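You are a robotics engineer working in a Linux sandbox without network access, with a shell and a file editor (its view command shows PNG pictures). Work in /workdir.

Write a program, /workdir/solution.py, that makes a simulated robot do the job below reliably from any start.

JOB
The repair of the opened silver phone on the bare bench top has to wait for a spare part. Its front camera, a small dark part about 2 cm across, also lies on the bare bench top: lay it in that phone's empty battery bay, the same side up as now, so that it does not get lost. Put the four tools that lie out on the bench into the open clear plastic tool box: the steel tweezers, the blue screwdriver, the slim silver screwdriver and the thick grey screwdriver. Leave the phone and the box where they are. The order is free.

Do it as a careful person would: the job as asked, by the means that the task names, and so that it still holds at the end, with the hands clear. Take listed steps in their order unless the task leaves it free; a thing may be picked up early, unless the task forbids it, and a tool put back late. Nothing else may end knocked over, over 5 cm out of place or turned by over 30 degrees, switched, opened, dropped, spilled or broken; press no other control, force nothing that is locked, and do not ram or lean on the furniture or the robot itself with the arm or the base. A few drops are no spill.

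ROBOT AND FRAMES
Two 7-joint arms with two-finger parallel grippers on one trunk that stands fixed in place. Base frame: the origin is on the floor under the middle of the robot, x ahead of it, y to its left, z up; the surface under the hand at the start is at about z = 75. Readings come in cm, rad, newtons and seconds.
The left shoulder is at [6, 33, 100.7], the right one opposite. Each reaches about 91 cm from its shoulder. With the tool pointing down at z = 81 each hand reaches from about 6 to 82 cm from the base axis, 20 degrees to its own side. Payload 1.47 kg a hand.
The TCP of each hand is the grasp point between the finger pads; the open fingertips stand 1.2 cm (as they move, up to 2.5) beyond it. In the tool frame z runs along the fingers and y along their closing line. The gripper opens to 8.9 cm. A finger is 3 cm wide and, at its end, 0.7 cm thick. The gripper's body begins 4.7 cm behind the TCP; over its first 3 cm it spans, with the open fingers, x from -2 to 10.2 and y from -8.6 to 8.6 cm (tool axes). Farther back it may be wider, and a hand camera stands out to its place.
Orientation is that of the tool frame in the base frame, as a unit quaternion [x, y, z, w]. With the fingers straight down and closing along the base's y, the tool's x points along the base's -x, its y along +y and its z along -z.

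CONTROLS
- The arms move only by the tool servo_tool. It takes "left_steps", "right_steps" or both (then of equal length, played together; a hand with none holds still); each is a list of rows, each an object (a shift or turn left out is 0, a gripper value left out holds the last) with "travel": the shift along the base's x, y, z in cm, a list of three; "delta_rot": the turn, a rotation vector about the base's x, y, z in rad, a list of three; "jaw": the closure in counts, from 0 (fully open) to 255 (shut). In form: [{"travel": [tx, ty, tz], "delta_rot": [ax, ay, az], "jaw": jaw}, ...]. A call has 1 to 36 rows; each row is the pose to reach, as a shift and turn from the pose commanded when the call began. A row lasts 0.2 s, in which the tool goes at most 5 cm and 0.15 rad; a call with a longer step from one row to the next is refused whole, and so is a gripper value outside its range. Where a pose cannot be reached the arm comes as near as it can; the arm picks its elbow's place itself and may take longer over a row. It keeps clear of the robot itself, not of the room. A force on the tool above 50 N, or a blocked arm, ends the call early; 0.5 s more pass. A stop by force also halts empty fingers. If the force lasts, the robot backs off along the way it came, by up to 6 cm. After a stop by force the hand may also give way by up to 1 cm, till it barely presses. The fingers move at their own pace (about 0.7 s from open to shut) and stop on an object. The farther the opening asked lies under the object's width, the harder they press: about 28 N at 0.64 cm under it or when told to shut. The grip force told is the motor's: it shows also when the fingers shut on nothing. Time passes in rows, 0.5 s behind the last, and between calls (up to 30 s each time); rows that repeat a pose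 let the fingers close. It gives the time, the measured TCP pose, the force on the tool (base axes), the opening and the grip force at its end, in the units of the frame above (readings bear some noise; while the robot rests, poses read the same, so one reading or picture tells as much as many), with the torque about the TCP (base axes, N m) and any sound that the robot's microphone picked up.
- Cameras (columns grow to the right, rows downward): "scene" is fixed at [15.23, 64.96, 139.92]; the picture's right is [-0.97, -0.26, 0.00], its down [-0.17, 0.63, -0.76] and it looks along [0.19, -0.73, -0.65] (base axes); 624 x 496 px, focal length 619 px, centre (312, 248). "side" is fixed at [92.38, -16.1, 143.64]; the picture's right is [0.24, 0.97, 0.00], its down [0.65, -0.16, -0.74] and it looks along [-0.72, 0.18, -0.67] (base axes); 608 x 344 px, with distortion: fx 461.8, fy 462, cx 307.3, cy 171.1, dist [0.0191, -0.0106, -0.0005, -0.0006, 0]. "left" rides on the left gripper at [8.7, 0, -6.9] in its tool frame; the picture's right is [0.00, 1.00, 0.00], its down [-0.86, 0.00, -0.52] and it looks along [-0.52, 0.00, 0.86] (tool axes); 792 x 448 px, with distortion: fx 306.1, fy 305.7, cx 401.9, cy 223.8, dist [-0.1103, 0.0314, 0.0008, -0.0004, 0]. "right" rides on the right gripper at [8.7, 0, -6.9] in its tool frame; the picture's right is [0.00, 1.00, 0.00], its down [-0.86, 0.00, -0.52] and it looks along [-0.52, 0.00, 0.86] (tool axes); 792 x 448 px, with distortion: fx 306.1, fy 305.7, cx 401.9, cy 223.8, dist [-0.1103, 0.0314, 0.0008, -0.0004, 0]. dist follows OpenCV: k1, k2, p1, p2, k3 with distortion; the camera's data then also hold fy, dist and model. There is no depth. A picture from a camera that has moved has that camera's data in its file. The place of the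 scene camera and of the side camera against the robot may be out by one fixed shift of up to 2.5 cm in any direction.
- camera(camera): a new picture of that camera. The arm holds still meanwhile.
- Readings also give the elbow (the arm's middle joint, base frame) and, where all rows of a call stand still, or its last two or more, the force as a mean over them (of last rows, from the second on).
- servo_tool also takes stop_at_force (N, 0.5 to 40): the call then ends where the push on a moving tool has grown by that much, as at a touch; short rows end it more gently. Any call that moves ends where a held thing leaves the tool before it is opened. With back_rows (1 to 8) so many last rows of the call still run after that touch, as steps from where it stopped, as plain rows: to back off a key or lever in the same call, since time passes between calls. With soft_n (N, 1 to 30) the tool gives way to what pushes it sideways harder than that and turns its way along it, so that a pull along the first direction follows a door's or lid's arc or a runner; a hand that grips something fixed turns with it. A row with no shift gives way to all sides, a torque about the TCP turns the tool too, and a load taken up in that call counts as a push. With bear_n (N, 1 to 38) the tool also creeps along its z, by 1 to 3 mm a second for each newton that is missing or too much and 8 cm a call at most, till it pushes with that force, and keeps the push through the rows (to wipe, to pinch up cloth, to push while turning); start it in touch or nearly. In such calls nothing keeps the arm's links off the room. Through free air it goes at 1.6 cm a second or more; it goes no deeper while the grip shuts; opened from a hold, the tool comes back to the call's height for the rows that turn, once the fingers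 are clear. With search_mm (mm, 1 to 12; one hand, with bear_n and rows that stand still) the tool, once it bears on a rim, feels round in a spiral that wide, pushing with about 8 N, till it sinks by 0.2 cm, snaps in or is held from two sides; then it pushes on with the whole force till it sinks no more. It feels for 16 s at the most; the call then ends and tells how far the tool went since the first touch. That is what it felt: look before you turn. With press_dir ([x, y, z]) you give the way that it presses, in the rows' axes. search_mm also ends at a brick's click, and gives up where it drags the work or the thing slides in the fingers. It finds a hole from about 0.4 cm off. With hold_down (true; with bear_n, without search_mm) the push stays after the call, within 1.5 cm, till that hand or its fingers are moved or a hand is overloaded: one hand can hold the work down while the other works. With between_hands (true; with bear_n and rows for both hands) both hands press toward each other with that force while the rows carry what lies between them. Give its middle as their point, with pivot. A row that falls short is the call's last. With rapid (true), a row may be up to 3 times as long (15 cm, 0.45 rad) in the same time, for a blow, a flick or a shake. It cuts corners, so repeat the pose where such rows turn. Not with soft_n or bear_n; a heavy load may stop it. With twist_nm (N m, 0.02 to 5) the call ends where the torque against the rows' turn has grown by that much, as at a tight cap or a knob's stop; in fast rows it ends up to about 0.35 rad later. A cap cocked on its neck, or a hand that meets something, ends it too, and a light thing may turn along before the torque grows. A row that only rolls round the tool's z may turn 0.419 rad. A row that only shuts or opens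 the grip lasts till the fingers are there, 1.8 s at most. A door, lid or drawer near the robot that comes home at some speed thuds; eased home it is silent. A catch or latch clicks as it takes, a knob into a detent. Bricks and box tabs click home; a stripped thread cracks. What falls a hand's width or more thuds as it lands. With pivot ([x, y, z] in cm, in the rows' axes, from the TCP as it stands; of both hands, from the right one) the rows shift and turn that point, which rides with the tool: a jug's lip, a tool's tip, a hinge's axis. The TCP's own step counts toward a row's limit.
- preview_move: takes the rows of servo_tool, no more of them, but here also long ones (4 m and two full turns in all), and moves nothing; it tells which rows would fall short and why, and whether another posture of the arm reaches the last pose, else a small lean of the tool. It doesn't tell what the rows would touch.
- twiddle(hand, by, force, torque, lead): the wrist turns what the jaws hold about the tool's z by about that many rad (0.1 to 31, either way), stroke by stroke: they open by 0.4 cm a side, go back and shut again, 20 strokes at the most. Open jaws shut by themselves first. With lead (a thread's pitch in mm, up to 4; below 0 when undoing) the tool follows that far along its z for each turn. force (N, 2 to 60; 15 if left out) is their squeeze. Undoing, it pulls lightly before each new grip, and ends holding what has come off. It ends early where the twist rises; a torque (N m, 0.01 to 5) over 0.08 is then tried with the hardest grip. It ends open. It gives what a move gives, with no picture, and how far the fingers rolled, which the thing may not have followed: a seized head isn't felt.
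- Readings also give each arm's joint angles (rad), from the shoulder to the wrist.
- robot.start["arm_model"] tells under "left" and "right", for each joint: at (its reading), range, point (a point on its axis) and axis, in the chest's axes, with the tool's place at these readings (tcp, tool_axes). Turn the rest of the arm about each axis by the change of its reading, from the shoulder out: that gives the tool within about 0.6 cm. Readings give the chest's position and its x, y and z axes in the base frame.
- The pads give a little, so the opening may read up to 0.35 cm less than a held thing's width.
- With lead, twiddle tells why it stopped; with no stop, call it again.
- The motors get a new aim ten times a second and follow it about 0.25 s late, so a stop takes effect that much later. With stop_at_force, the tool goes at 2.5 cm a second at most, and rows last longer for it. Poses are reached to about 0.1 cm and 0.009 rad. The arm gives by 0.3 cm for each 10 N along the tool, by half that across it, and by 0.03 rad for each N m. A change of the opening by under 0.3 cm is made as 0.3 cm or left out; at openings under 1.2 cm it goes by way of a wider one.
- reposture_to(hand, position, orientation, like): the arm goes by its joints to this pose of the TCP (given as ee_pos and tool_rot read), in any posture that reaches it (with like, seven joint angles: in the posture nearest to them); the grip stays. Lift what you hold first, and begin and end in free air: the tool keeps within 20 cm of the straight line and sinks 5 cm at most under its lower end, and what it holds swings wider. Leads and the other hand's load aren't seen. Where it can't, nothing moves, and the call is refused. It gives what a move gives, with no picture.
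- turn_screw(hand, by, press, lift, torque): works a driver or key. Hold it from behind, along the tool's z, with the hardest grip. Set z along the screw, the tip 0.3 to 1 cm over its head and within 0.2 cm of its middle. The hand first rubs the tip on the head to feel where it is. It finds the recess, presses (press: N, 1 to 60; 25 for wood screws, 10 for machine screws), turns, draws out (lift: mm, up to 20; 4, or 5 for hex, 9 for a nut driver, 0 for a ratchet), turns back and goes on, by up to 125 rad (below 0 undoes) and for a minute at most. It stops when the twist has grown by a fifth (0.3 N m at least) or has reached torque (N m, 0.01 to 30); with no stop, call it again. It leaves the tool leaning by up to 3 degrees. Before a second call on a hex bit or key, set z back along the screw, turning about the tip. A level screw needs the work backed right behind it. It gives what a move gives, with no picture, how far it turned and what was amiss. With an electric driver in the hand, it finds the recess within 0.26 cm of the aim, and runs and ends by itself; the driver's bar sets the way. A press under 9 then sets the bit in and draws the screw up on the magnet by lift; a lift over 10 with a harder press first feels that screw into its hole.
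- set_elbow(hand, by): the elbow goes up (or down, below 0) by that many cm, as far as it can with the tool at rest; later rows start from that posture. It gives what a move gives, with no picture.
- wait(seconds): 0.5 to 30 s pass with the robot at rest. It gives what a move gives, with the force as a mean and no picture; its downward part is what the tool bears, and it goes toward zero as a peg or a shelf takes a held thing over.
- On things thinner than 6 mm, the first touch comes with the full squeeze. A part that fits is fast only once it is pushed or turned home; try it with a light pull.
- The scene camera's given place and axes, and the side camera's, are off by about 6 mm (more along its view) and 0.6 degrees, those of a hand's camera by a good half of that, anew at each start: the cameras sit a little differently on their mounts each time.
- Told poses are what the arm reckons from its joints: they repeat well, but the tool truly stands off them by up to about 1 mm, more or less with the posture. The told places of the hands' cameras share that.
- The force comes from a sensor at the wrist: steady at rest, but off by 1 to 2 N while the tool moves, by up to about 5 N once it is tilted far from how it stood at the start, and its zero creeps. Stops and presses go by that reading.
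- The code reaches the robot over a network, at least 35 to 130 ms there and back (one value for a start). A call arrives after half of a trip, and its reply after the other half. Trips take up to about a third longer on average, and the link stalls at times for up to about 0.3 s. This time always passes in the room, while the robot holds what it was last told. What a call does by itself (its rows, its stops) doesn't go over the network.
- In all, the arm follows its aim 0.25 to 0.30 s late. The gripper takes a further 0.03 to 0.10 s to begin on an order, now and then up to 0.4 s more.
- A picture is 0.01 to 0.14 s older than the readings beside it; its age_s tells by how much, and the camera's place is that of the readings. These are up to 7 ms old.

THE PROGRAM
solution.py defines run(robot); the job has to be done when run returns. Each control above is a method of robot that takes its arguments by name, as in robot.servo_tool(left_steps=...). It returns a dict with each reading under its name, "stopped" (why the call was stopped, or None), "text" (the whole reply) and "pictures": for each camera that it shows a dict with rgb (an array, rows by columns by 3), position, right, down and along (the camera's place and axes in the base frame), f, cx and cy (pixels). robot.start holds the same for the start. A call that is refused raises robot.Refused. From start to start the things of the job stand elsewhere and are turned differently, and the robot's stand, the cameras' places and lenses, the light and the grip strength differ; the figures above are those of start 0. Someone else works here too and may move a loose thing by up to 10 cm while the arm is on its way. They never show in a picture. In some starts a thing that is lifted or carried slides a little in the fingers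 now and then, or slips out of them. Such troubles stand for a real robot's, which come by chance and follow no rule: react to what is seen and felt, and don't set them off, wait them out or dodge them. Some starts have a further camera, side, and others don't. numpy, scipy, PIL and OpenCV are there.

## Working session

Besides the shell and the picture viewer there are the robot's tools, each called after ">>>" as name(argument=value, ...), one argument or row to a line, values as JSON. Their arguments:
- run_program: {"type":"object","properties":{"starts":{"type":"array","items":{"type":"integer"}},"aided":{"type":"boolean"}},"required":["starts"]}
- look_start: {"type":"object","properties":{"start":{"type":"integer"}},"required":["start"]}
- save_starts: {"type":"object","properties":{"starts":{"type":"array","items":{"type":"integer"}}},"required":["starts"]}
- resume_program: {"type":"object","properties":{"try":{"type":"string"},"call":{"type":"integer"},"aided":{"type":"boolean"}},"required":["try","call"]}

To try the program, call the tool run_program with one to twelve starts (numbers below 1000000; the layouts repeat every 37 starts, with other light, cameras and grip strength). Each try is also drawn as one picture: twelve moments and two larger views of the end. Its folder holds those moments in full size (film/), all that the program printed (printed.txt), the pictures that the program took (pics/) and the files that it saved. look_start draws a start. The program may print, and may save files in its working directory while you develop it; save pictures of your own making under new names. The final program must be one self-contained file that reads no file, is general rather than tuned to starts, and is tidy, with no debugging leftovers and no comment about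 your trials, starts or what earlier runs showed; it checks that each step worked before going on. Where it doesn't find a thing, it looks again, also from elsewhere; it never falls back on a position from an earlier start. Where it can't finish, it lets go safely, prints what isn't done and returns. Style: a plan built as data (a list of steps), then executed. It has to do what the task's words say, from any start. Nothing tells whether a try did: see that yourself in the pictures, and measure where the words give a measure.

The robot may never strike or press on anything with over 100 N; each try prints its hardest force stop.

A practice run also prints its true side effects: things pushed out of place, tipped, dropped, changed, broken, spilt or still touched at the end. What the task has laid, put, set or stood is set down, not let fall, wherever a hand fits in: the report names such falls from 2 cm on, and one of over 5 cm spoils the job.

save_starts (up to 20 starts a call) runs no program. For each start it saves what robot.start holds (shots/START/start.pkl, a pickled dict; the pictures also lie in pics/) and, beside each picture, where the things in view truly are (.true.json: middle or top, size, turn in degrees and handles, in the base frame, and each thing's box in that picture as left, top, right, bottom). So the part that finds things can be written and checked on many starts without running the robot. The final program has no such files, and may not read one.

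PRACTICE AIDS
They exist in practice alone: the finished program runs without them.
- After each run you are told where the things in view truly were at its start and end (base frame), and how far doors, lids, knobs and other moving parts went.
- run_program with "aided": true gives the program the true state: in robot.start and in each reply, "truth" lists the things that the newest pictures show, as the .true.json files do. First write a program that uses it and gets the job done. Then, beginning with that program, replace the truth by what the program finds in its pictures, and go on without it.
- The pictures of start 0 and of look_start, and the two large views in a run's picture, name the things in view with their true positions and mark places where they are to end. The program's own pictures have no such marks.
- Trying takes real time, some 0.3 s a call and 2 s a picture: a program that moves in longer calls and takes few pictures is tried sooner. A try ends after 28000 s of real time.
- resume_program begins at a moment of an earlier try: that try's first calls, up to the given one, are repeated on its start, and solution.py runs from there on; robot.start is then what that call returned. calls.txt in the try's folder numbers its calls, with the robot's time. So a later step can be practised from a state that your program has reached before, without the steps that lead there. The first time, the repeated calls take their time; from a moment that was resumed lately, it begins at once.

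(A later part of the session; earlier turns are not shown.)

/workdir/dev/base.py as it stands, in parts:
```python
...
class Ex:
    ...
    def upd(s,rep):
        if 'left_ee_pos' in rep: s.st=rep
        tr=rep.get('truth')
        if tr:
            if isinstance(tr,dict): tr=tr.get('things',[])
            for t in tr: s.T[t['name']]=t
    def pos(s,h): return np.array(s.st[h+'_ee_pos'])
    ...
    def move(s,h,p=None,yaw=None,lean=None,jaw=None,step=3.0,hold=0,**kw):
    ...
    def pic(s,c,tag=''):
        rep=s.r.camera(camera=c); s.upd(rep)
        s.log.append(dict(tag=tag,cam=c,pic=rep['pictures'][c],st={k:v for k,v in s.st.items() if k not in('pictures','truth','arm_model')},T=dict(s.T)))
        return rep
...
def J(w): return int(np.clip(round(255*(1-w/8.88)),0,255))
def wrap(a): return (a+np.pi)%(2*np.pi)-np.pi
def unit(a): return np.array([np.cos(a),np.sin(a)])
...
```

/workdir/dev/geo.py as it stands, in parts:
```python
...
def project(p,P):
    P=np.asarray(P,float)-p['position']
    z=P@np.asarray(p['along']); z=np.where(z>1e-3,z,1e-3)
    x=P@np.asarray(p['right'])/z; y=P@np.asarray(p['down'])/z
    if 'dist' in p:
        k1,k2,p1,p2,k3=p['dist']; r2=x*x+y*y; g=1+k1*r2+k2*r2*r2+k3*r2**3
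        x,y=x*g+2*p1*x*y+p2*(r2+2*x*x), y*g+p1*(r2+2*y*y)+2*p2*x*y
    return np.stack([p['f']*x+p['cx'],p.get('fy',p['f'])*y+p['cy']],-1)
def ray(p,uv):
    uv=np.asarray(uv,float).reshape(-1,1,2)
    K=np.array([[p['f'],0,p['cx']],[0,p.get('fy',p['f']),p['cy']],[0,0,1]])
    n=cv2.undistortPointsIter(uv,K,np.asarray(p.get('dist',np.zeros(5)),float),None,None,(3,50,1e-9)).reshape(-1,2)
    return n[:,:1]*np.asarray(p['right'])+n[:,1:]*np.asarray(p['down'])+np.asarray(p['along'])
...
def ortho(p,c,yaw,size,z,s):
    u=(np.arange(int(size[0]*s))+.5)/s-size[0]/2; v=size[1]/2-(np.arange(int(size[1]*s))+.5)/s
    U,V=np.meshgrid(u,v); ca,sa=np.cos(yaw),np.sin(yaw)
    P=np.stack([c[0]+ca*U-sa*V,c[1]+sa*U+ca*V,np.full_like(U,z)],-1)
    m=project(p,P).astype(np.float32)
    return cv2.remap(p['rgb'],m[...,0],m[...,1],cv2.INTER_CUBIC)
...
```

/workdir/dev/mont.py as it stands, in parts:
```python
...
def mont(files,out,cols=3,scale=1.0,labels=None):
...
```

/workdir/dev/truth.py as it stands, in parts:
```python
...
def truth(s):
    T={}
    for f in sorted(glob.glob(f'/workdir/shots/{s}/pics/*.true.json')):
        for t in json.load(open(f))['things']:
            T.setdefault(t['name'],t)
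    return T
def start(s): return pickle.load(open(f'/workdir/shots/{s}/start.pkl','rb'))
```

>>> run_program(
  starts=[0],
  aided=true,
)

```text
start 0: the program ran to its end; ended at 215 s after 133 calls; force stops 0; side effects: none; picture: runs/005_start0/film.png
truly, at the start (base frame, cm): front camera middle [34.2, 19.1, 75.2], turned -177.0 degrees; silver housing battery bay top [41.6, 28.9, 75.1], turned -90.0 degrees; curved tweezers middle [31.5, 7.9, 75.1], turned -160.0 degrees; clear tool box top [35.8, -30.6, 75.2], turned 174.0 degrees; five-point screwdriver middle [36.2, -5.0, 75.6], turned -90.0 degrees; cross screwdriver middle [36.8, 0.0, 75.7], turned -91.0 degrees; three-point screwdriver middle [36.8, -10.0, 75.8], turned -90.0 degrees; fan rotor middle [54.7, 35.9, 115.6], turned to -0.2 degrees (shut 0.0, open 360.0); tilting fan head middle [54.7, 38.9, 115.7], turned to -0.0 degrees (shut 0.0, open 30.0); flat screwdriver swivel middle [43.6, -28.2, 75.9], turned to 0.0 degrees (shut 0.0, open 360.0); flat screwdriver middle [38.3, -27.3, 75.9], turned 81.0 degrees; fan dial middle [51.6, 43.1, 95.1], turned to 0.0 degrees (shut 0.0, open 120.0); three-point screwdriver swivel middle [31.3, -10.0, 75.9], turned to -0.0 degrees (shut 0.0, open 360.0); brass-capped screwdriver swivel middle [42.8, -30.1, 75.8], turned to -0.2 degrees (shut 0.0, open 360.0); brass-capped screwdriver middle [36.9, -28.6, 75.7], turned 76.0 degrees; tool box middle [35.8, -30.5, 76.2], turned 174.0 degrees
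truly, at the end (base frame, cm): front camera middle [32.9, 20.6, 75.2], turned 147.0 degrees; silver housing battery bay top [41.6, 28.9, 75.1], turned -90.0 degrees; curved tweezers middle [31.5, 7.9, 75.1], turned -160.0 degrees; clear tool box top [35.8, -30.6, 75.2], turned 174.0 degrees; five-point screwdriver middle [36.2, -5.0, 75.6], turned -90.0 degrees; cross screwdriver middle [36.8, 0.0, 75.7], turned -91.0 degrees; three-point screwdriver middle [36.8, -10.0, 75.8], turned -90.0 degrees; speaker module middle [37.0, 26.0, 75.3], turned -90.0 degrees; tweezer arm middle [32.4, 7.9, 75.5], turned to 3.2 degrees (shut 0.0, open 3.0); logic board middle [42.9, 27.1, 75.3], turned -90.0 degrees; opened phone middle [42.0, 28.0, 75.3], turned -90.0 degrees; rear camera middle [48.1, 25.9, 75.3], turned -90.0 degrees; cross screwdriver swivel middle [31.1, 0.1, 75.8], turned to 0.1 degrees (shut 0.0, open 360.0); five-point screwdriver swivel middle [29.7, -5.0, 75.9], turned to 0.1 degrees (shut 0.0, open 360.0); flat screwdriver swivel middle [43.6, -28.2, 75.9], turned to 0.0 degrees (shut 0.0, open 360.0); flat screwdriver middle [38.3, -27.3, 75.9], turned 81.0 degrees
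truly, parts that move: fan rotor turns from 0 (shut) to 360 (open) degrees: -0.2 at the start, -0.2 to -0.2 on the way, -0.2 at the end; tilting fan head turns from 0 (shut) to 30 (open) degrees: -0 at the start, -0 to -0 on the way, -0 at the end; flat screwdriver swivel turns from 0 (shut) to 360 (open) degrees: 0 at the start, 0 to 0 on the way, 0 at the end; fan dial turns from 0 (shut) to 120 (open) degrees: 0 at the start, 0 to 0 on the way, 0 at the end; three-point screwdriver swivel turns from 0 (shut) to 360 (open) degrees: -0 at the start, -0 to -0 on the way, -0 at the end; brass-capped screwdriver swivel turns from 0 (shut) to 360 (open) degrees: -0.2 at the start, -0.2 to -0.2 on the way, -0.2 at the end; tweezer arm turns from 0 (shut) to 3 (open) degrees: 3.2 at the start, 3.2 to 3.2 on the way, 3.2 at the end; cross screwdriver swivel turns from 0 (shut) to 360 (open) degrees: 0.1 at the start, 0.1 to 0.1 on the way, 0.1 at the end
8] z 77.5 stopped in row 7 (left hand): the force on the tool changed 
   to 2.20 w 2.2 g 0.1 F [-0.1, -0.1, -0.1] z 77.52 
   to 1.85 w 1.79 g 0.1 F [-0.2, -0.1, 0.2] z 77.52 
   to 1.50 w 1.52 g 0.4 F [0.1, -0.3, 2.4] z 77.61 
   to 1.15 w 1.12 g 0.4 F [-1.0, 0.0, 3.2] z 77.61 
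   lift w 1.12 g 0.0 F [-0.2, -0.2, -0.2] z 78.72 
   TRUTH held front camera [33.3, 19.8, 75.2] -175.0 0 [75.0, 75.4]
light 45
   touch w 3.0 g 0.2 F [-0.4, -0.1, 0.0] z 77.48 stopped in row 8 (left hand): the force on the tool changed 
   to 2.20 w 2.27 g 0.0 F [0.2, -0.6, 2.6] z 77.61 
   to 1.85 w 1.92 g 0.1 F [0.3, -0.6, 2.5] z 77.62 
   to 1.50 w 1.52 g 0.1 F [-0.6, 0.1, 3.3] z 77.62 
   to 1.15 w 1.4 g 6.6 F [-0.5, 0.1, 3.3] z 77.63 
   lift w 1.4 g 6.6 F [-0.3, 0.0, -0.4] z 78.7 
   TRUTH held front camera [32.7, 20.0, 76.3] -175.0 0 [76.0, 76.5]
light 135
   touch w 3.0 g 0.0 F [-0.4, -0.2, -0.1] z 77.49 stopped in row 8 (left hand): the force on the tool changed 
   to 2.20 w 2.2 g 0.5 F [0.0, 0.1, 0.5] z 77.52 
   to 1.85 w 1.85 g 0.3 F [-0.7, -0.1, 2.3] z 77.62 
   to 1.50 w 1.4 g 1.1 F [-0.8, -0.2, 3.2] z 77.63 
   to 1.15 w 1.4 g 6.9 F [-0.8, 0.3, 2.9] z 77.63 
   lift w 1.4 g 6.5 F [-0.3, -0.1, -0.2] z 78.66 
   TRUTH held front camera [32.8, 20.3, 76.2] -174.0 0 [76.0, 76.4]
bear10 0
   touch w 3.0 g 0.1 F [-0.4, 0.1, -0.4] z 77.51 stopped in row 8 (left hand): the force on the tool changed 
   bear w 0.96 g 27.8 F [-0.3, 1.0, 9.9] z 77.6 
   lift w 0.96 g 27.6 F [-0.5, 0.0, -0.1] z 78.34 
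   TRUTH held front camera [32.7, 20.7, 76.0] -173.0 7 [75.7, 76.3]
bear10 90
   touch w 3.04 g 0.1 F [-0.4, 0.1, 0.0] z 77.51 stopped in row 8 (left hand): the force on the tool changed 
   bear w 1.04 g 28.1 F [-1.6, -1.2, 9.1] z 77.59 
   lift w 1.04 g 28.1 F [-0.4, -0.1, -0.2] z 78.42 
   TRUTH held front camera [32.6, 20.9, 76.0] -172.0 0 [75.8, 76.2]
bear10 45
   touch w 3.04 g 0.2 F [-0.2, -0.1, 0.1] z 77.5 stopped in row 8 (left hand): the force on the tool changed 
   bear w 1.04 g 27.9 F [-1.2, -1.1, 9.7] z 77.6 
   lift w 1.04 g 27.6 F [-0.3, -0.1, -0.1] z 78.37 
   TRUTH held front camera [32.0, 20.3, 76.0] 145.0 0 [75.8, 76.2]
bear10 135
   touch w 3.04 g 0.0 F [-0.3, 0.0, 0.1] z 77.49 stopped in row 8 (left hand): the force on the tool changed 
   bear w 0.0 g 11.6 F [-0.1, -0.4, 8.2] z 77.81 
   lift w 0.0 g 0.1 F [-0.4, 0.1, 0.2] z 78.52 stopped in row 4 (left hand): the held thing left the tool; 
   TRUTH held front camera [32.4, 20.6, 75.2] 147.0 0 [75.0, 75.4]
```

```bash
cd /workdir/runs/005_start0; head -52 printed.txt | cut -c1-90
```

```text
bear4 0
   touch w 3.04 g 0.2 F [-0.2, -0.1, 0.2] z 77.5 stopped in row 8 (left hand): the force o
   bear w 0.0 g 22.1 F [-0.1, 1.5, 5.7] z 77.79 
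   lift w 0.0 g 20.4 F [-0.3, -0.2, 0.0] z 78.55 stopped in row 4 (left hand): the held th
   TRUTH held front camera [34.0, 19.3, 75.2] -177.0 0 [75.0, 75.4]
bear4 90
   touch w 3.0 g 0.3 F [-0.2, 0.1, 0.4] z 77.5 stopped in row 7 (left hand): the force on 
   bear w 1.04 g 27.8 F [0.8, -0.2, 4.2] z 77.62 
   lift w 1.04 g 28.1 F [-0.1, 0.1, -0.1] z 78.69 
   TRUTH held front camera [34.0, 18.7, 76.3] -177.0 0 [76.1, 76.5]
bear4 45
   touch w 3.04 g 0.1 F [0.0, 0.2, 0.3] z 77.48 stopped in row 8 (left hand): the force on
   bear w 1.4 g 27.8 F [0.5, -0.4, 2.6] z 77.67 
   lift w 1.4 g 27.7 F [-0.3, 0.1, 0.0] z 78.74 
   TRUTH held front camera [33.5, 19.0, 76.3] -178.0 0 [76.1, 76.5]
bear4 135
   touch w 3.0 g 0.1 F [-0.1, -0.1, -0.1] z 77.52 stopped in row 8 (left hand): the force 
   bear w 0.0 g 21.8 F [0.7, 0.5, 2.8] z 77.8 
   lift w 0.0 g 22.0 F [0.0, 0.0, 0.0] z 78.53 stopped in row 3 (left hand): the held thin
   TRUTH held front camera [33.4, 19.4, 75.2] -176.0 0 [75.0, 75.4]
light 0
   touch w 3.0 g 0.0 F [-0.2, -0.1, 0.3] z 77.5 stopped in row 7 (left hand): the force on
   to 2.20 w 2.2 g 0.2 F [-0.2, 0.2, 0.9] z 77.52 
   to 1.85 w 1.79 g 0.1 F [-0.3, -0.1, 0.0] z 77.52 
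   to 1.50 w 1.52 g 0.8 F [-0.2, -0.3, 2.2] z 77.61 
   to 1.15 w 1.04 g 0.5 F [0.0, 0.3, 3.3] z 77.61 
   lift w 1.12 g 0.0 F [0.0, -0.1, -0.1] z 78.66 
   TRUTH held front camera [33.4, 20.0, 75.2] -175.0 0 [75.0, 75.4]
light 90
   touch w 3.0 g 0.1 F [0.0, -0.1, 0.8] z 77.5 stopped in row 7 (left hand): the force on 
   to 2.20 w 2.2 g 0.1 F [-0.1, -0.1, -0.1] z 77.52 
   to 1.85 w 1.79 g 0.1 F [-0.2, -0.1, 0.2] z 77.52 
   to 1.50 w 1.52 g 0.4 F [0.1, -0.3, 2.4] z 77.61 
   to 1.15 w 1.12 g 0.4 F [-1.0, 0.0, 3.2] z 77.61 
   lift w 1.12 g 0.0 F [-0.2, -0.2, -0.2] z 78.72 
   TRUTH held front camera [33.3, 19.8, 75.2] -175.0 0 [75.0, 75.4]
light 45
   touch w 3.0 g 0.2 F [-0.4, -0.1, 0.0] z 77.48 stopped in row 8 (left hand): the force o
   to 2.20 w 2.27 g 0.0 F [0.2, -0.6, 2.6] z 77.61 
   to 1.85 w 1.92 g 0.1 F [0.3, -0.6, 2.5] z 77.62 
   to 1.50 w 1.52 g 0.1 F [-0.6, 0.1, 3.3] z 77.62 
   to 1.15 w 1.4 g 6.6 F [-0.5, 0.1, 3.3] z 77.63 
   lift w 1.4 g 6.6 F [-0.3, 0.0, -0.4] z 78.7 
   TRUTH held front camera [32.7, 20.0, 76.3] -175.0 0 [76.0, 76.5]
light 135
   touch w 3.0 g 0.0 F [-0.4, -0.2, -0.1] z 77.49 stopped in row 8 (left hand): the force 
   to 2.20 w 2.2 g 0.5 F [0.0, 0.1, 0.5] z 77.52 
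   to 1.85 w 1.85 g 0.3 F [-0.7, -0.1, 2.3] z 77.62 
   to 1.50 w 1.4 g 1.1 F [-0.8, -0.2, 3.2] z 77.63 
   to 1.15 w 1.4 g 6.9 F [-0.8, 0.3, 2.9] z 77.63 
   lift w 1.4 g 6.5 F [-0.3, -0.1, -0.2] z 78.66 
   TRUTH held front camera [32.8, 20.3, 76.2] -174.0 0 [76.0, 76.4]
```

```bash
cd /workdir; cat dev/base.py > solution.py; cat >> solution.py <<'E'
def job(e,robot):
    h='left'; n='front camera'
    e.move(h,[30,e.T[n]['centre'][1],90],yaw=0.5)
    rng=np.random.default_rng(int(robot.start['left_ee_pos'][0]*100))
    out=[]
    for w0 in (3.0,1.9):
     for w1 in (0.72,0.0):
      for off in (0,90,0,90):
        e.pic(h); t=e.T[n]; a=np.radians(t['yaw']); c=np.array(t['centre'][:2])-0.33*unit(a)+0.35*unit(a+np.pi/2)+rng.normal(0,0.07,2)
        yaw=np.pi/2+wrap(2*(a+np.radians(off)-np.pi/2))/2+rng.normal(0,0.04)
        e.move(h,np.r_[c,79],yaw=yaw,jaw=J(w0),hold=2)
        e.move(h,np.r_[c,78.1],step=0.5)
        e.move(h,np.r_[c,77.2],step=0.1,stop_at_force=3); z0=e.pos(h)[2]
        e.upd(robot.servo_tool(left_steps=[{'jaw':J(w)} for w in (2.3,1.9,1.56,1.22,0.72) if w<w0-0.3]))
        if w1==0: e.upd(robot.servo_tool(left_steps=[{'jaw':255}]))
        s=f"{w0} {w1} {off:2d} dz {e.pos(h)[2]-z0:.2f} w {e.st[h+'_width']} g {e.st[h+'_grasp_force']}"
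        e.move(h,e.pos(h)+[0,0,1.2],step=0.4); e.pic(h,'held'); t=e.T[n]
        out.append(s+f" > w {e.st[h+'_width']} tilt {t['tilt']} {t['foot_top_z'][1]-e.pos(h)[2]+2.5:.2f}")
        e.move(h,np.r_[e.pos(h)[:2],77.2],step=0.12,stop_at_force=3)
        e.upd(robot.servo_tool(left_steps=[{'jaw':J(1.8)}]))
        e.move(h,e.pos(h)+[0,0,2.5],step=1)
    open('res.txt','w').write('\n'.join(out)+'\n')
E
```

```text
(no output)
```

>>> run_program(
  starts=[0,7],
  aided=true,
)

```text
start 0: the program ran to its end; ended at 268 s after 169 calls; force stops 0; side effects: none; picture: runs/006_start0/film.png
truly, at the start (base frame, cm): front camera middle [34.2, 19.1, 75.2], turned -177.0 degrees; silver housing battery bay top [41.6, 28.9, 75.1], turned -90.0 degrees; curved tweezers middle [31.5, 7.9, 75.1], turned -160.0 degrees; clear tool box top [35.8, -30.6, 75.2], turned 174.0 degrees; five-point screwdriver middle [36.2, -5.0, 75.6], turned -90.0 degrees; cross screwdriver middle [36.8, 0.0, 75.7], turned -91.0 degrees; three-point screwdriver middle [36.8, -10.0, 75.8], turned -90.0 degrees; fan rotor middle [54.7, 35.9, 115.6], turned to -0.2 degrees (shut 0.0, open 360.0); tilting fan head middle [54.7, 38.9, 115.7], turned to -0.0 degrees (shut 0.0, open 30.0); flat screwdriver swivel middle [43.6, -28.2, 75.9], turned to 0.0 degrees (shut 0.0, open 360.0); flat screwdriver middle [38.3, -27.3, 75.9], turned 81.0 degrees; fan dial middle [51.6, 43.1, 95.1], turned to 0.0 degrees (shut 0.0, open 120.0); three-point screwdriver swivel middle [31.3, -10.0, 75.9], turned to -0.0 degrees (shut 0.0, open 360.0); brass-capped screwdriver swivel middle [42.8, -30.1, 75.8], turned to -0.2 degrees (shut 0.0, open 360.0); brass-capped screwdriver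 middle [36.9, -28.6, 75.7], turned 76.0 degrees; tool box middle [35.8, -30.5, 76.2], turned 174.0 degrees
truly, at the end (base frame, cm): front camera middle [33.8, 20.7, 75.2], turned -174.0 degrees; silver housing battery bay top [41.6, 28.9, 75.1], turned -90.0 degrees; curved tweezers middle [31.5, 7.9, 75.1], turned -160.0 degrees; clear tool box top [35.8, -30.6, 75.2], turned 174.0 degrees; five-point screwdriver middle [36.2, -5.0, 75.6], turned -90.0 degrees; cross screwdriver middle [36.8, 0.0, 75.7], turned -91.0 degrees; three-point screwdriver middle [36.8, -10.0, 75.8], turned -90.0 degrees; speaker module middle [37.0, 26.0, 75.3], turned -90.0 degrees; logic board middle [42.9, 27.1, 75.3], turned -90.0 degrees; opened phone middle [42.0, 28.0, 75.3], turned -90.0 degrees; tweezer arm middle [32.4, 7.9, 75.5], turned to 3.2 degrees (shut 0.0, open 3.0); rear camera middle [48.1, 25.9, 75.3], turned -90.0 degrees; cross screwdriver swivel middle [31.1, 0.1, 75.8], turned to 0.1 degrees (shut 0.0, open 360.0); five-point screwdriver swivel middle [29.7, -5.0, 75.9], turned to 0.1 degrees (shut 0.0, open 360.0); flat screwdriver swivel middle [43.6, -28.2, 75.9], turned to 0.0 degrees (shut 0.0, open 360.0); flat screwdriver middle [38.3, -27.3, 75.9], turned 81.0 degrees
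truly, parts that move: fan rotor turns from 0 (shut) to 360 (open) degrees: -0.2 at the start, -0.2 to -0.2 on the way, -0.2 at the end; tilting fan head turns from 0 (shut) to 30 (open) degrees: -0 at the start, -0 to -0 on the way, -0 at the end; flat screwdriver swivel turns from 0 (shut) to 360 (open) degrees: 0 at the start, 0 to 0 on the way, 0 at the end; fan dial turns from 0 (shut) to 120 (open) degrees: 0 at the start, 0 to 0 on the way, 0 at the end; three-point screwdriver swivel turns from 0 (shut) to 360 (open) degrees: -0 at the start, -0 to -0 on the way, -0 at the end; brass-capped screwdriver swivel turns from 0 (shut) to 360 (open) degrees: -0.2 at the start, -0.2 to -0.2 on the way, -0.2 at the end; tweezer arm turns from 0 (shut) to 3 (open) degrees: 3.2 at the start, 3.2 to 3.2 on the way, 3.2 at the end; cross screwdriver swivel turns from 0 (shut) to 360 (open) degrees: 0.1 at the start, 0.1 to 0.1 on the way, 0.1 at the end

start 7: the program ran to its end; ended at 256 s after 169 calls; force stops 0; side effects: none; picture: runs/006_start7/film.png
truly, at the start (base frame, cm): front camera middle [41.0, 19.0, 75.2], turned -90.0 degrees; silver housing battery bay top [46.6, 28.9, 75.1], turned -90.0 degrees; curved tweezers middle [51.6, 13.3, 75.1], turned -125.0 degrees; clear tool box top [51.0, -29.0, 75.2], turned 105.0 degrees; five-point screwdriver middle [41.2, -5.0, 75.6], turned -90.0 degrees; cross screwdriver middle [41.8, 0.0, 75.7], turned -91.0 degrees; three-point screwdriver middle [41.8, -10.0, 75.8], turned -90.0 degrees; fan rotor middle [59.7, 35.9, 115.6], turned to -0.2 degrees (shut 0.0, open 360.0); tilting fan head middle [59.7, 38.9, 115.7], turned to -0.0 degrees (shut 0.0, open 30.0); fan dial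 middle [56.6, 43.1, 95.1], turned to 0.0 degrees (shut 0.0, open 120.0); tweezer arm middle [52.3, 13.9, 75.5], turned to 3.2 degrees (shut 0.0, open 3.0); speaker module middle [42.0, 26.0, 75.3], turned -90.0 degrees; logic board middle [47.9, 27.1, 75.3], turned -90.0 degrees; opened phone middle [47.0, 28.0, 75.3], turned -90.0 degrees; rear camera middle [53.1, 25.9, 75.3], turned -90.0 degrees; three-point screwdriver swivel middle [36.3, -10.0, 75.9], turned to -0.0 degrees (shut 0.0, open 360.0)
truly, at the end (base frame, cm): front camera middle [36.9, 22.4, 75.2], turned -64.0 degrees; silver housing battery bay top [46.6, 28.9, 75.1], turned -90.0 degrees; curved tweezers middle [51.6, 13.3, 75.1], turned -125.0 degrees; clear tool box top [51.0, -29.0, 75.2], turned 105.0 degrees; five-point screwdriver middle [41.2, -5.0, 75.6], turned -90.0 degrees; cross screwdriver middle [41.8, 0.0, 75.7], turned -91.0 degrees; three-point screwdriver middle [41.8, -10.0, 75.8], turned -90.0 degrees; speaker module middle [42.0, 26.0, 75.3], turned -90.0 degrees; opened phone middle [47.0, 28.0, 75.3], turned -90.0 degrees; logic board middle [47.9, 27.1, 75.3], turned -90.0 degrees; rear camera middle [53.1, 25.9, 75.3], turned -90.0 degrees; tweezer arm middle [52.3, 13.9, 75.5], turned to 3.2 degrees (shut 0.0, open 3.0); cross screwdriver swivel middle [36.1, 0.1, 75.8], turned to 0.1 degrees (shut 0.0, open 360.0); five-point screwdriver swivel middle [34.7, -5.0, 75.9], turned to 0.1 degrees (shut 0.0, open 360.0); table fan middle [60.1, 42.4, 93.5], turned -90.0 degrees; fan dial middle [56.6, 43.1, 95.1], turned to 0.0 degrees (shut 0.0, open 120.0)
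truly, parts that move: fan rotor turns from 0 (shut) to 360 (open) degrees: -0.2 at the start, -0.2 to -0.2 on the way, -0.2 at the end; tilting fan head turns from 0 (shut) to 30 (open) degrees: -0 at the start, -0 to -0 on the way, -0 at the end; fan dial turns from 0 (shut) to 120 (open) degrees: 0 at the start, 0 to 0 on the way, 0 at the end; tweezer arm turns from 0 (shut) to 3 (open) degrees: 3.2 at the start, 3.2 to 3.2 on the way, 3.2 at the end; three-point screwdriver swivel turns from 0 (shut) to 360 (open) degrees: -0 at the start, -0 to -0 on the way, -0 at the end; cross screwdriver swivel turns from 0 (shut) to 360 (open) degrees: 0.1 at the start, 0.1 to 0.1 on the way, 0.1 at the end; five-point screwdriver swivel turns from 0 (shut) to 360 (open) degrees: 0.1 at the start, 0.1 to 0.1 on the way, 0.1 at the end
```

```bash
cd /workdir/runs; paste 006_start0/res.txt 006_start7/res.txt
```

```text
3.0 0.72  0 dz 0.12 w 0.92 g 10.2 > w 0.92 tilt 1 0.29	3.0 0.72  0 dz 0.03 w 0.68 g 0.1 > w 0.68 tilt 0 -0.80
3.0 0.72 90 dz 0.13 w 1.04 g 15.4 > w 1.04 tilt 0 0.37	3.0 0.72 90 dz 0.12 w 1.04 g 8.3 > w 1.04 tilt 0 0.29
3.0 0.72  0 dz 0.14 w 0.92 g 5.2 > w 0.92 tilt 0 0.27	3.0 0.72  0 dz 0.14 w 0.92 g 17.5 > w 0.92 tilt 1 0.33
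3.0 0.72 90 dz 0.09 w 1.04 g 14.2 > w 1.04 tilt 1 0.26	3.0 0.72 90 dz 0.12 w 1.04 g 8.1 > w 1.04 tilt 1 0.34
3.0 0.0  0 dz 0.12 w 0.92 g 27.4 > w 0.92 tilt 1 0.28	3.0 0.0  0 dz 0.12 w 0.92 g 28.2 > w 0.92 tilt 0 0.31
3.0 0.0 90 dz 0.11 w 1.04 g 27.6 > w 1.04 tilt 0 0.28	3.0 0.0 90 dz 0.11 w 1.04 g 27.3 > w 1.04 tilt 1 0.29
3.0 0.0  0 dz 0.14 w 0.92 g 27.6 > w 0.92 tilt 0 0.29	3.0 0.0  0 dz 0.13 w 0.92 g 28.1 > w 0.92 tilt 0 0.27
3.0 0.0 90 dz 0.11 w 1.04 g 27.0 > w 1.04 tilt 0 0.30	3.0 0.0 90 dz 0.16 w 1.04 g 28.1 > w 1.04 tilt 0 0.24
1.9 0.72  0 dz 0.02 w 0.92 g 6.6 > w 0.92 tilt 1 0.28	1.9 0.72  0 dz 0.01 w 0.92 g 17.7 > w 0.92 tilt 0 0.19
1.9 0.72 90 dz 0.03 w 1.04 g 16.2 > w 1.04 tilt 1 0.30	1.9 0.72 90 dz 0.02 w 1.04 g 8.0 > w 1.04 tilt 0 0.26
1.9 0.72  0 dz 0.01 w 0.92 g 17.8 > w 0.92 tilt 0 0.30	1.9 0.72  0 dz 0.02 w 0.92 g 7.8 > w 0.92 tilt 1 0.24
1.9 0.72 90 dz 0.00 w 1.04 g 16.1 > w 1.04 tilt 0 0.25	1.9 0.72 90 dz 0.01 w 1.04 g 9.5 > w 1.04 tilt 0 0.26
1.9 0.0  0 dz 0.04 w 0.92 g 28.0 > w 0.92 tilt 2 0.28	1.9 0.0  0 dz 0.00 w 0.95 g 27.3 > w 0.95 tilt 1 0.26
1.9 0.0 90 dz 0.02 w 1.04 g 28.1 > w 1.04 tilt 1 0.28	1.9 0.0 90 dz 0.01 w 1.04 g 28.0 > w 1.04 tilt 0 0.30
1.9 0.0  0 dz 0.01 w 0.92 g 28.3 > w 0.92 tilt 0 0.29	1.9 0.0  0 dz 0.02 w 0.92 g 27.8 > w 0.92 tilt 1 0.30
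1.9 0.0 90 dz 0.01 w 1.04 g 27.8 > w 1.04 tilt 1 0.28	1.9 0.0 90 dz 0.04 w 1.04 g 28.0 > w 1.04 tilt 1 0.31
```

```bash
cd /workdir/dev && python3 -c "
from geo import *; from truth import *; from mont import mont
ims=[]
for s in range(27):
  for c in ('left','right'):
    p=start(s)['pictures'][c]; off=np.array(truth(s)['silver housing battery bay']['top'])-[41.6,28.9,75.1]
    o=ortho(p,(off[0]+46,off[1]+(10 if c=='left' else -12)),0,(8,16),75,6).astype(float)
    m=np.median(o.reshape(-1,3),0); 
    g=p['rgb'][100:200,300:500].astype(np.float32); nz=np.median(np.abs(g-cv2.GaussianBlur(g,(0,0),2)))*1.48
    print(s,c[0],m.astype(int),'%.2f'%np.log((m[0]+m[1])/2/m[2]),'%.1f'%nz,end=' | ')
  if s%2: print()
for s,c in [(1,'right'),(5,'right'),(9,'right'),(11,'left'),(17,'left'),(19,'right'),(24,'right'),(25,'left')]:
    p=start(s)['pictures'][c]
    f=cv2.GaussianBlur(p['rgb'][:300].astype(np.float32),(0,0),0.8)+4
    y=np.log((f[...,0]+f[...,1])/2/f[...,2]); m=np.median(y[100:200,300:500])
    ims+= [np.ascontiguousarray(p['rgb'][:300,:,::-1]),cv2.cvtColor(np.clip(y/m*150+40,0,255).astype(np.uint8),cv2.COLOR_GRAY2BGR)]
mont(ims,'/tmp/a.png',2,0.85)
"
```

```text
0 l [155 142 116] 0.25 2.4 | 0 r [181 177 149] 0.18 2.0 | 1 l [175 165 142] 0.18 2.1 | 1 r [185 181 163] 0.12 2.2 | 
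2 l [181 170 147] 0.18 2.2 | 2 r [149 138 117] 0.20 1.7 | 3 l [195 176 149] 0.22 2.7 | 3 r [193 185 161] 0.16 1.9 | 
4 l [176 167 144] 0.17 1.5 | 4 r [195 186 164] 0.15 1.8 | 5 l [207 195 169] 0.17 2.0 | 5 r [175 180 162] 0.09 2.9 | 
6 l [198 188 160] 0.19 1.5 | 6 r [187 176 154] 0.16 2.1 | 7 l [186 169 141] 0.23 2.4 | 7 r [201 197 173] 0.14 1.8 | 
8 l [175 169 147] 0.16 1.2 | 8 r [233 228 198] 0.15 2.4 | 9 l [166 157 135] 0.18 2.2 | 9 r [175 170 151] 0.13 2.5 | 
10 l [183 177 152] 0.17 1.9 | 10 r [192 186 165] 0.14 2.2 | 11 l [200 194 167] 0.17 2.3 | 11 r [177 175 153] 0.14 2.0 | 
12 l [184 178 155] 0.16 3.6 | 12 r [167 168 151] 0.10 3.6 | 13 l [150 143 125] 0.16 1.8 | 13 r [198 188 164] 0.16 2.3 | 
14 l [144 136 117] 0.18 1.6 | 14 r [162 155 135] 0.16 1.5 | 15 l [154 147 129] 0.15 2.0 | 15 r [195 183 158] 0.18 2.1 | 
16 l [163 161 145] 0.11 1.9 | 16 r [192 182 156] 0.18 2.4 | 17 l [166 167 152] 0.09 2.1 | 17 r [175 177 161] 0.09 3.8 | 
18 l [136 133 113] 0.17 1.5 | 18 r [173 159 139] 0.18 2.2 | 19 l [176 169 148] 0.15 2.4 | 19 r [223 218 196] 0.12 1.7 | 
20 l [161 157 142] 0.11 2.2 | 20 r [221 210 185] 0.15 3.3 | 21 l [176 163 136] 0.22 1.1 | 21 r [179 179 161] 0.11 1.9 | 
22 l [137 128 108] 0.20 1.5 | 22 r [169 162 141] 0.16 1.5 | 23 l [148 140 120] 0.18 2.0 | 23 r [166 162 144] 0.13 2.1 | 
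24 l [178 171 150] 0.15 2.9 | 24 r [181 177 157] 0.13 2.3 | 25 l [181 179 157] 0.14 2.5 | 25 r [232 226 199] 0.14 2.5 | 
26 l [196 186 160] 0.18 2.4 | 26 r [239 223 195] 0.17 1.9 | 
```

View /tmp/a.png

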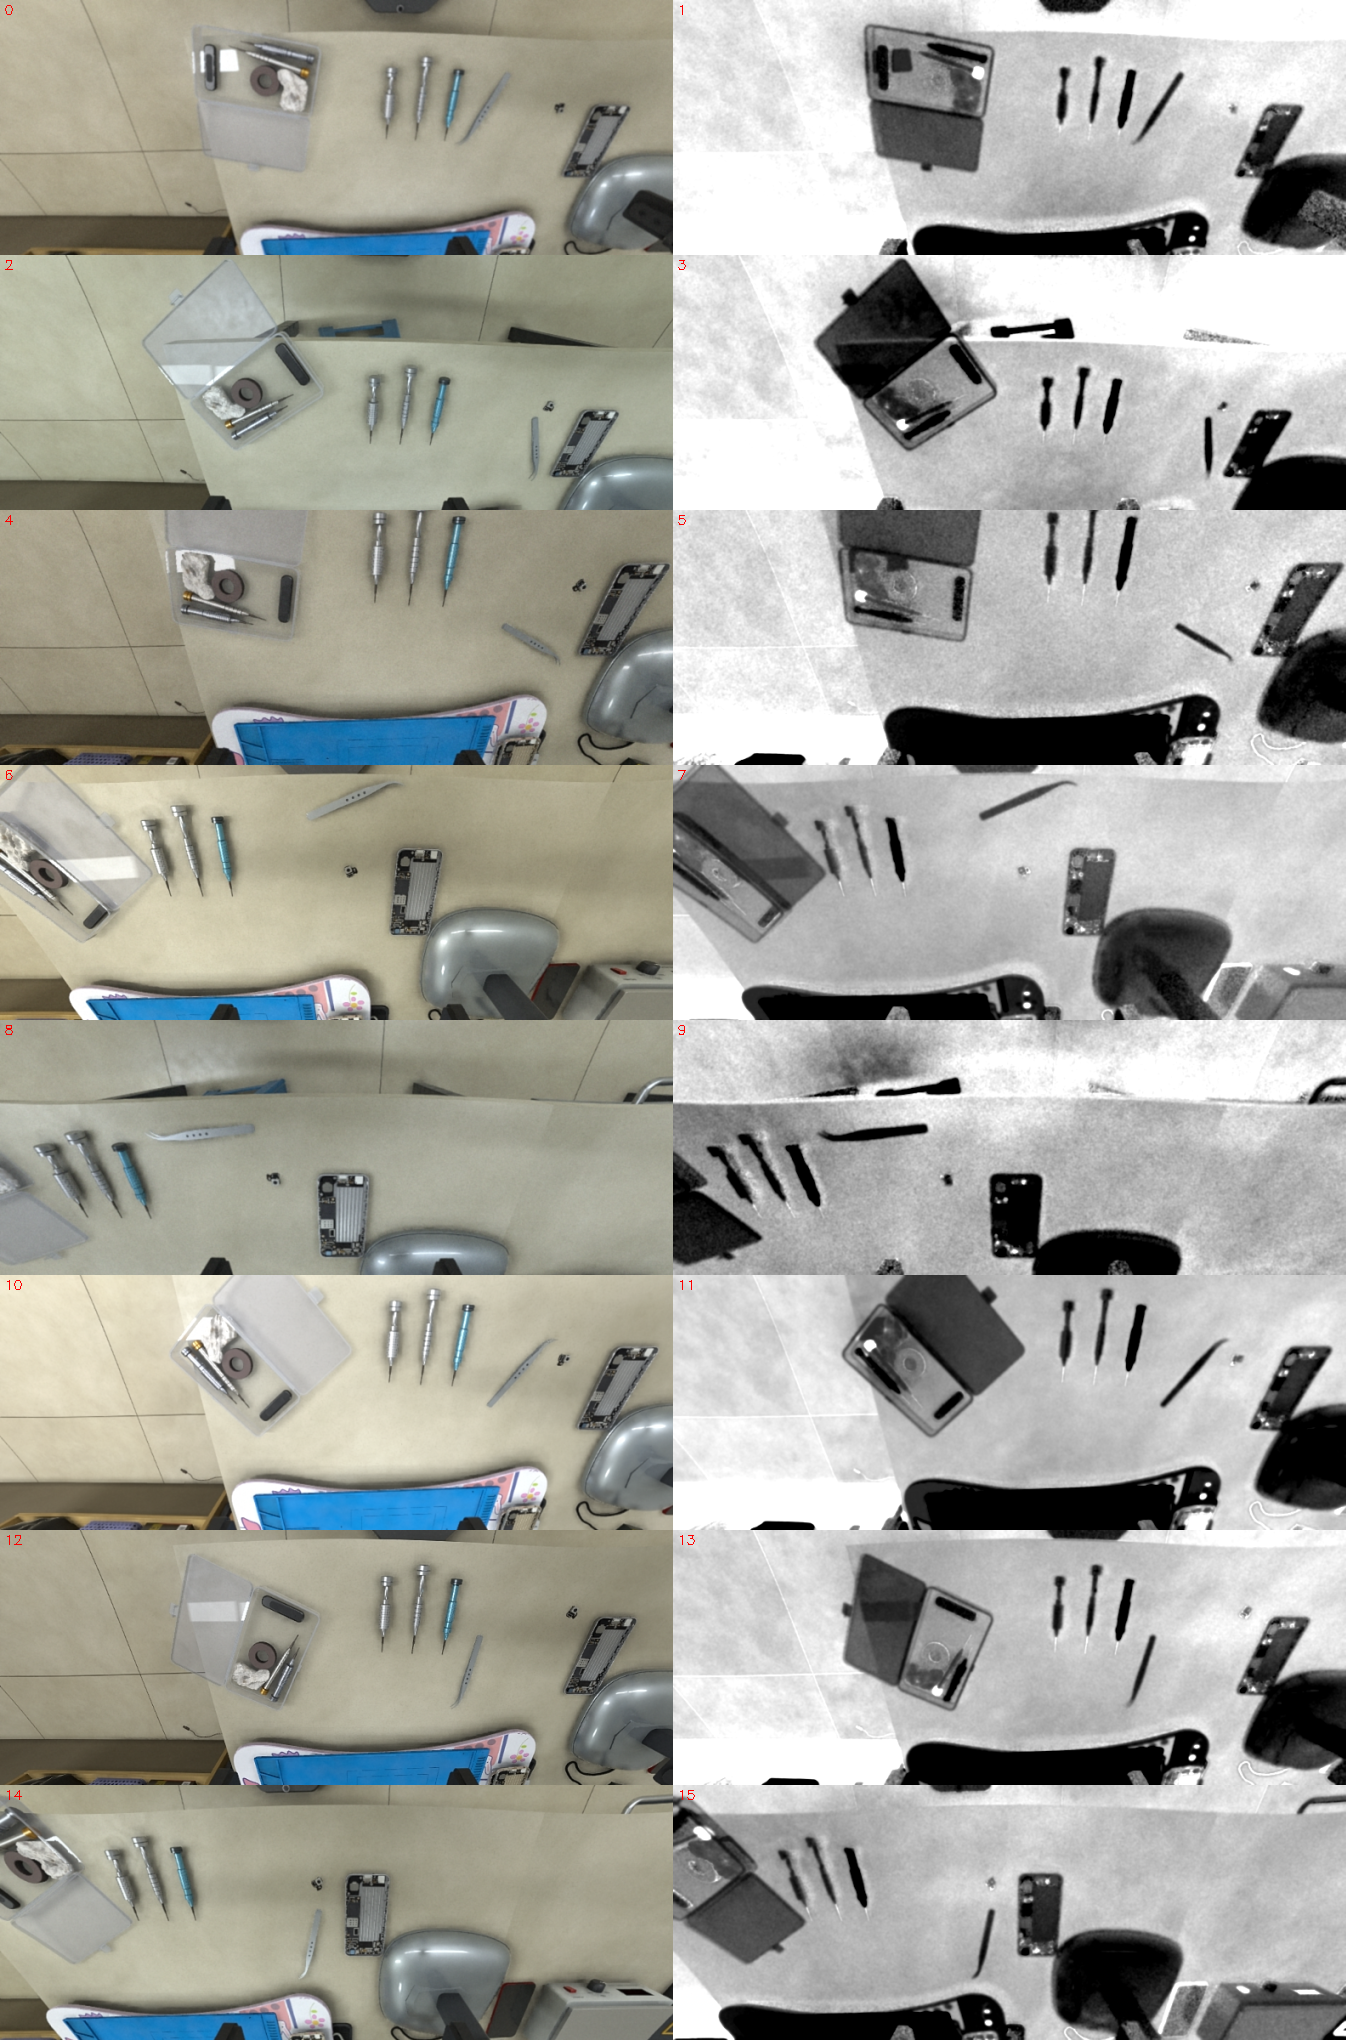

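```bash
cd /workdir/dev && python3 -c "
from geo import *; from truth import *; from mont import mont
import pickle
L=pickle.load(open('../runs/003_start0/log.pkl','rb'))
from scipy.spatial.transform import Rotation as Rot
for l in L[:12]:
    if l['cam'] in('left','right'):
        h=l['cam'];p=l['pic'];R=Rot.from_quat(l['st'][h+'_tool_rot']).as_matrix()
        print(h,((p['position']-l['st'][h+'_ee_pos'])@R).round(3),(p['along']@R).round(4))
ims=[]
for f in ['034_right','009_left']:
    im=cv2.imread('../runs/003_start0/pics/%s.png'%f)
    for x0 in (140,490):
        c=cv2.resize(im[270:430,x0:x0+170],None,fx=4,fy=4,interpolation=cv2.INTER_CUBIC); c=(255*(c/255.)**0.5).astype(np.uint8)
        for a in range(0,170,10):
            for b in range(0,160,10): cv2.circle(c,(a*4+2,b*4+2),1,(0,0,255),-1)
        ims.append(c)
mont(ims[:2],'/tmp/a.png',2)
"
```

```text
left [ 8.696 -0.121 -6.87 ] [-0.5176  0.0031  0.8557]
left [ 8.654 -0.106 -6.836] [-0.5193  0.0011  0.8546]
left [ 8.771 -0.04  -6.88 ] [-0.5186  0.0013  0.8551]
left [ 8.698  0.096 -6.895] [-0.5173 -0.001   0.8558]
left [ 8.759 -0.02  -6.855] [-5.188e-01  7.000e-04  8.548e-01]
left [ 8.729  0.    -6.835] [-0.5201  0.0012  0.8541]
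right [ 8.72  -0.016 -6.935] [-5.161e-01 -5.000e-04  8.565e-01]
right [ 8.724  0.029 -6.924] [-0.5157  0.      0.8568]
right [ 8.711  0.024 -6.92 ] [-5.169e-01  3.000e-04  8.560e-01]
right [ 8.701e+00  6.000e-03 -6.977e+00] [-5.149e-01  4.000e-04  8.572e-01]
```

View /tmp/a.png

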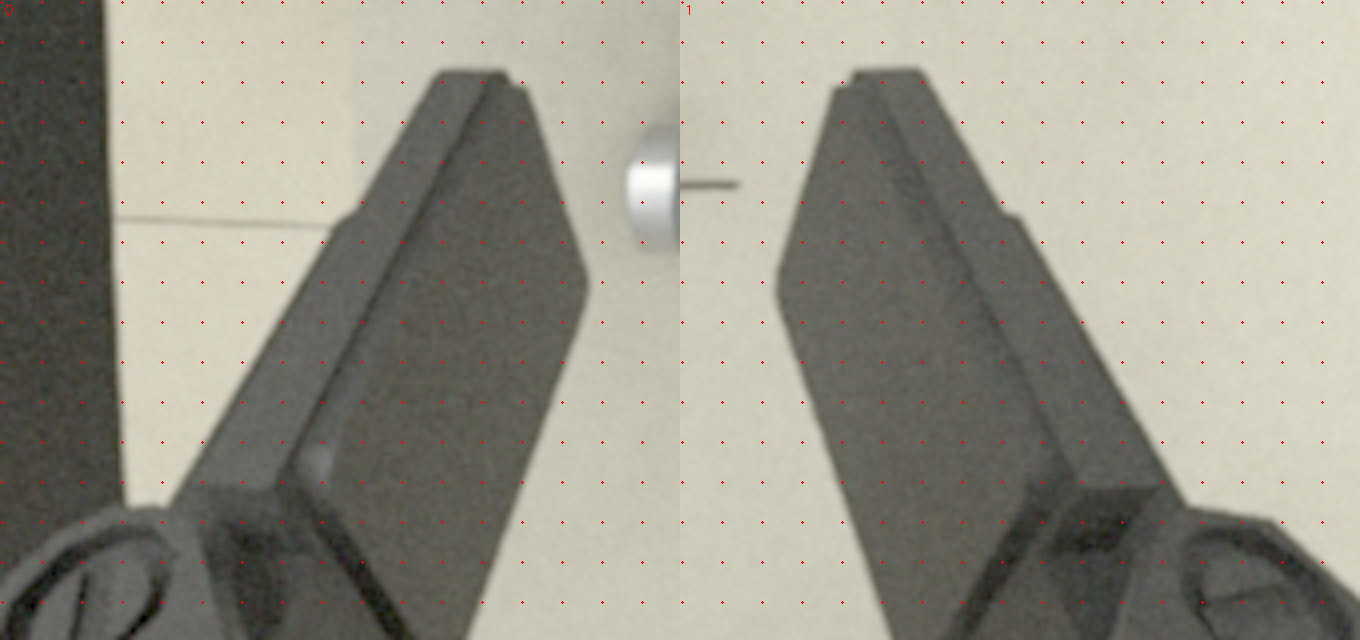

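```bash
cd /workdir/dev && cat > fing.py <<'E'
from geo import *; from truth import *
from scipy.optimize import least_squares
from scipy.spatial.transform import Rotation as Rot
from scipy.ndimage import map_coordinates
p0=start(0)['pictures']['left']
P=[];A=[]
for s in range(27):
    d=start(s)
    for h in('left','right'):
        p=d['pictures'][h];R=Rot.from_quat(d[h+'_tool_rot']).as_matrix()
        P.append((p['position']-d[h+'_ee_pos'])@R);A.append(p['along']@R)
print(np.mean(P,0),np.std(P,0),np.mean(A,0),np.std(A,0))
a=np.mean(A,0);a[1]=0;a/=np.linalg.norm(a)
nom=dict(p0,position=np.array([8.66,0,-6.9]),along=a,right=np.array([0,1.,0]),down=np.cross(a,[0,1,0]))
def bp(uv,ax,val):
    d=ray(nom,uv)[0];return nom['position']+d*(val-nom['position'][ax])/d[ax]
pts=[bp(u,0,1.5) for u in [(183.4,394.6),(223.4,326.6),(230.1,320.9),(249.6,287.6),(266.4,287.6)]]+[bp(u,1,-4.44) for u in [(271.4,292.1),(287.4,340.9),(256.6,429.6)]]
print(np.round(pts,2))
def model(m):
    yo1,yo2,zt,zp,xb,xf=m
    E=[((xf,yo1,-2.2),(xf,yo1,-0.7)),((xf,yo2,0.0),(xf,yo2,1.0)),((xf,5.0,zt),(xf,4.7,zt)),((1.1,4.44,zp),(-1.1,4.44,zp)),((xb,4.44,0.6),(xb,4.44,-2))]
    return [(np.array(a)*[1,s,1],np.array(b)*[1,s,1],s) for a,b in E for s in(1,-1)]
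def cam(x):
    R=Rot.from_rotvec(x[3:]).as_matrix()
    return dict(nom,position=nom['position']+x[:3],**{k:R@nom[k] for k in('right','down','along')})
def samples(m,x):
    c=cam(x);U=[];N=[]
    for a,b,s in model(m):
        t=np.linspace(0,1,8)[:,None];u=project(c,a+(b-a)*t);d=u[-1]-u[0];d/=np.linalg.norm(d)
        U.append(u);N.append(np.tile(s*np.array([-d[1],d[0]]),(8,1)))
    return np.vstack(U),np.vstack(N)
m=np.array([5.25,5.13,1.2,1.2,-1.5,1.5])
G=[np.log(cv2.GaussianBlur(start(s)['pictures'][h]['rgb'].astype(np.float32).mean(2),(0,0),0.8)+100) for s in range(27) for h in('left','right')]
smp=lambda g,u:map_coordinates(g,[u[...,1],u[...,0]],order=1)
offs=[np.r_[a,b,c,0,0,0] for a in np.arange(-.6,.61,.1) for b in np.arange(-.6,.61,.1) for c in np.arange(-.6,.61,.1)]
S=[samples(m,o) for o in offs];U=np.array([s[0] for s in S]);N=np.array([s[1] for s in S])
X=[offs[np.argmax(np.tanh(3*(smp(g,U+2*N)-smp(g,U-2*N))).sum(1))] for g in G]
for it in range(4):
    obs=[]
    for g,x in zip(G,X):
        u,n=samples(m,x);t=np.arange(-4,4.01,.1)
        q=u[:,None]+n[:,None]*t[None,:,None];d=smp(g,q+n[:,None])-smp(g,q-n[:,None])
        obs.append((u+n*t[d.argmax(1)][:,None],d.max(1)>0.1))
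    def res(m,x,o):
        u,n=samples(m,x);return ((u-o[0])*n).sum(1)*o[1]
    import scipy.sparse as sp
    def tot(v):
        xs=v[6:].reshape(-1,6)
        return np.concatenate([np.r_[res(v[:6],x,o),x[:3]/0.2*.5,x[3:]/0.005*.5] for x,o in zip(xs,obs)])
    Sp=sp.hstack([np.ones((54*86,6)),sp.block_diag([np.ones((86,6))]*54)])
    r=least_squares(tot,np.r_[m,np.ravel(X)],jac_sparsity=Sp,loss='soft_l1',x_scale='jac',max_nfev=15);m=r.x[:6];X=r.x[6:].reshape(-1,6)
    print(m.round(3),X.mean(0).round(3),X.std(0).round(4),np.abs(X).max(0).round(3),np.median(np.abs(r.fun)))
E
python3 fing.py
```

```text
[ 8.65692011e+00  5.96282528e-03 -6.92278758e+00] [0.047774   0.05050406 0.03532885] [-5.17215426e-01 -2.14002793e-05  8.55864008e-01] [0.0008799  0.00106481 0.00053728]
[[ 1.5  -5.34 -3.13]
 [ 1.5  -5.35 -1.01]
 [ 1.5  -5.24 -0.78]
 [ 1.5  -5.24  0.7 ]
 [ 1.5  -4.64  0.72]
 [ 1.41 -4.44  0.6 ]
 [-1.19 -4.44  0.61]
 [-1.25 -4.44 -2.67]]
[ 5.325  5.219  1.089  1.056 -1.413  1.495] [-0.006 -0.025 -0.011 -0.001  0.    -0.   ] [0.173  0.154  0.3457 0.0052 0.0067 0.006 ] [0.429 0.398 0.845 0.014 0.017 0.018] 0.19550660064314154
[ 5.333  5.229  1.1    1.054 -1.408  1.488] [-0.004 -0.02  -0.016 -0.     0.001 -0.   ] [0.1778 0.1605 0.3479 0.0056 0.0078 0.0059] [0.434 0.418 0.857 0.02  0.021 0.018] 0.19837536034829403
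[ 5.339  5.234  1.107  1.053 -1.409  1.478] [-0.005 -0.018 -0.014 -0.     0.    -0.   ] [0.177  0.1619 0.3497 0.0057 0.0081 0.0059] [0.428 0.469 0.865 0.021 0.026 0.018] 0.20025544959345465
[ 5.333  5.227  1.099  1.054 -1.412  1.484] [-0.008 -0.021 -0.013 -0.     0.    -0.   ] [0.1765 0.1632 0.3502 0.0057 0.0078 0.006 ] [0.438 0.48  0.872 0.021 0.023 0.018] 0.19876505777863607
```

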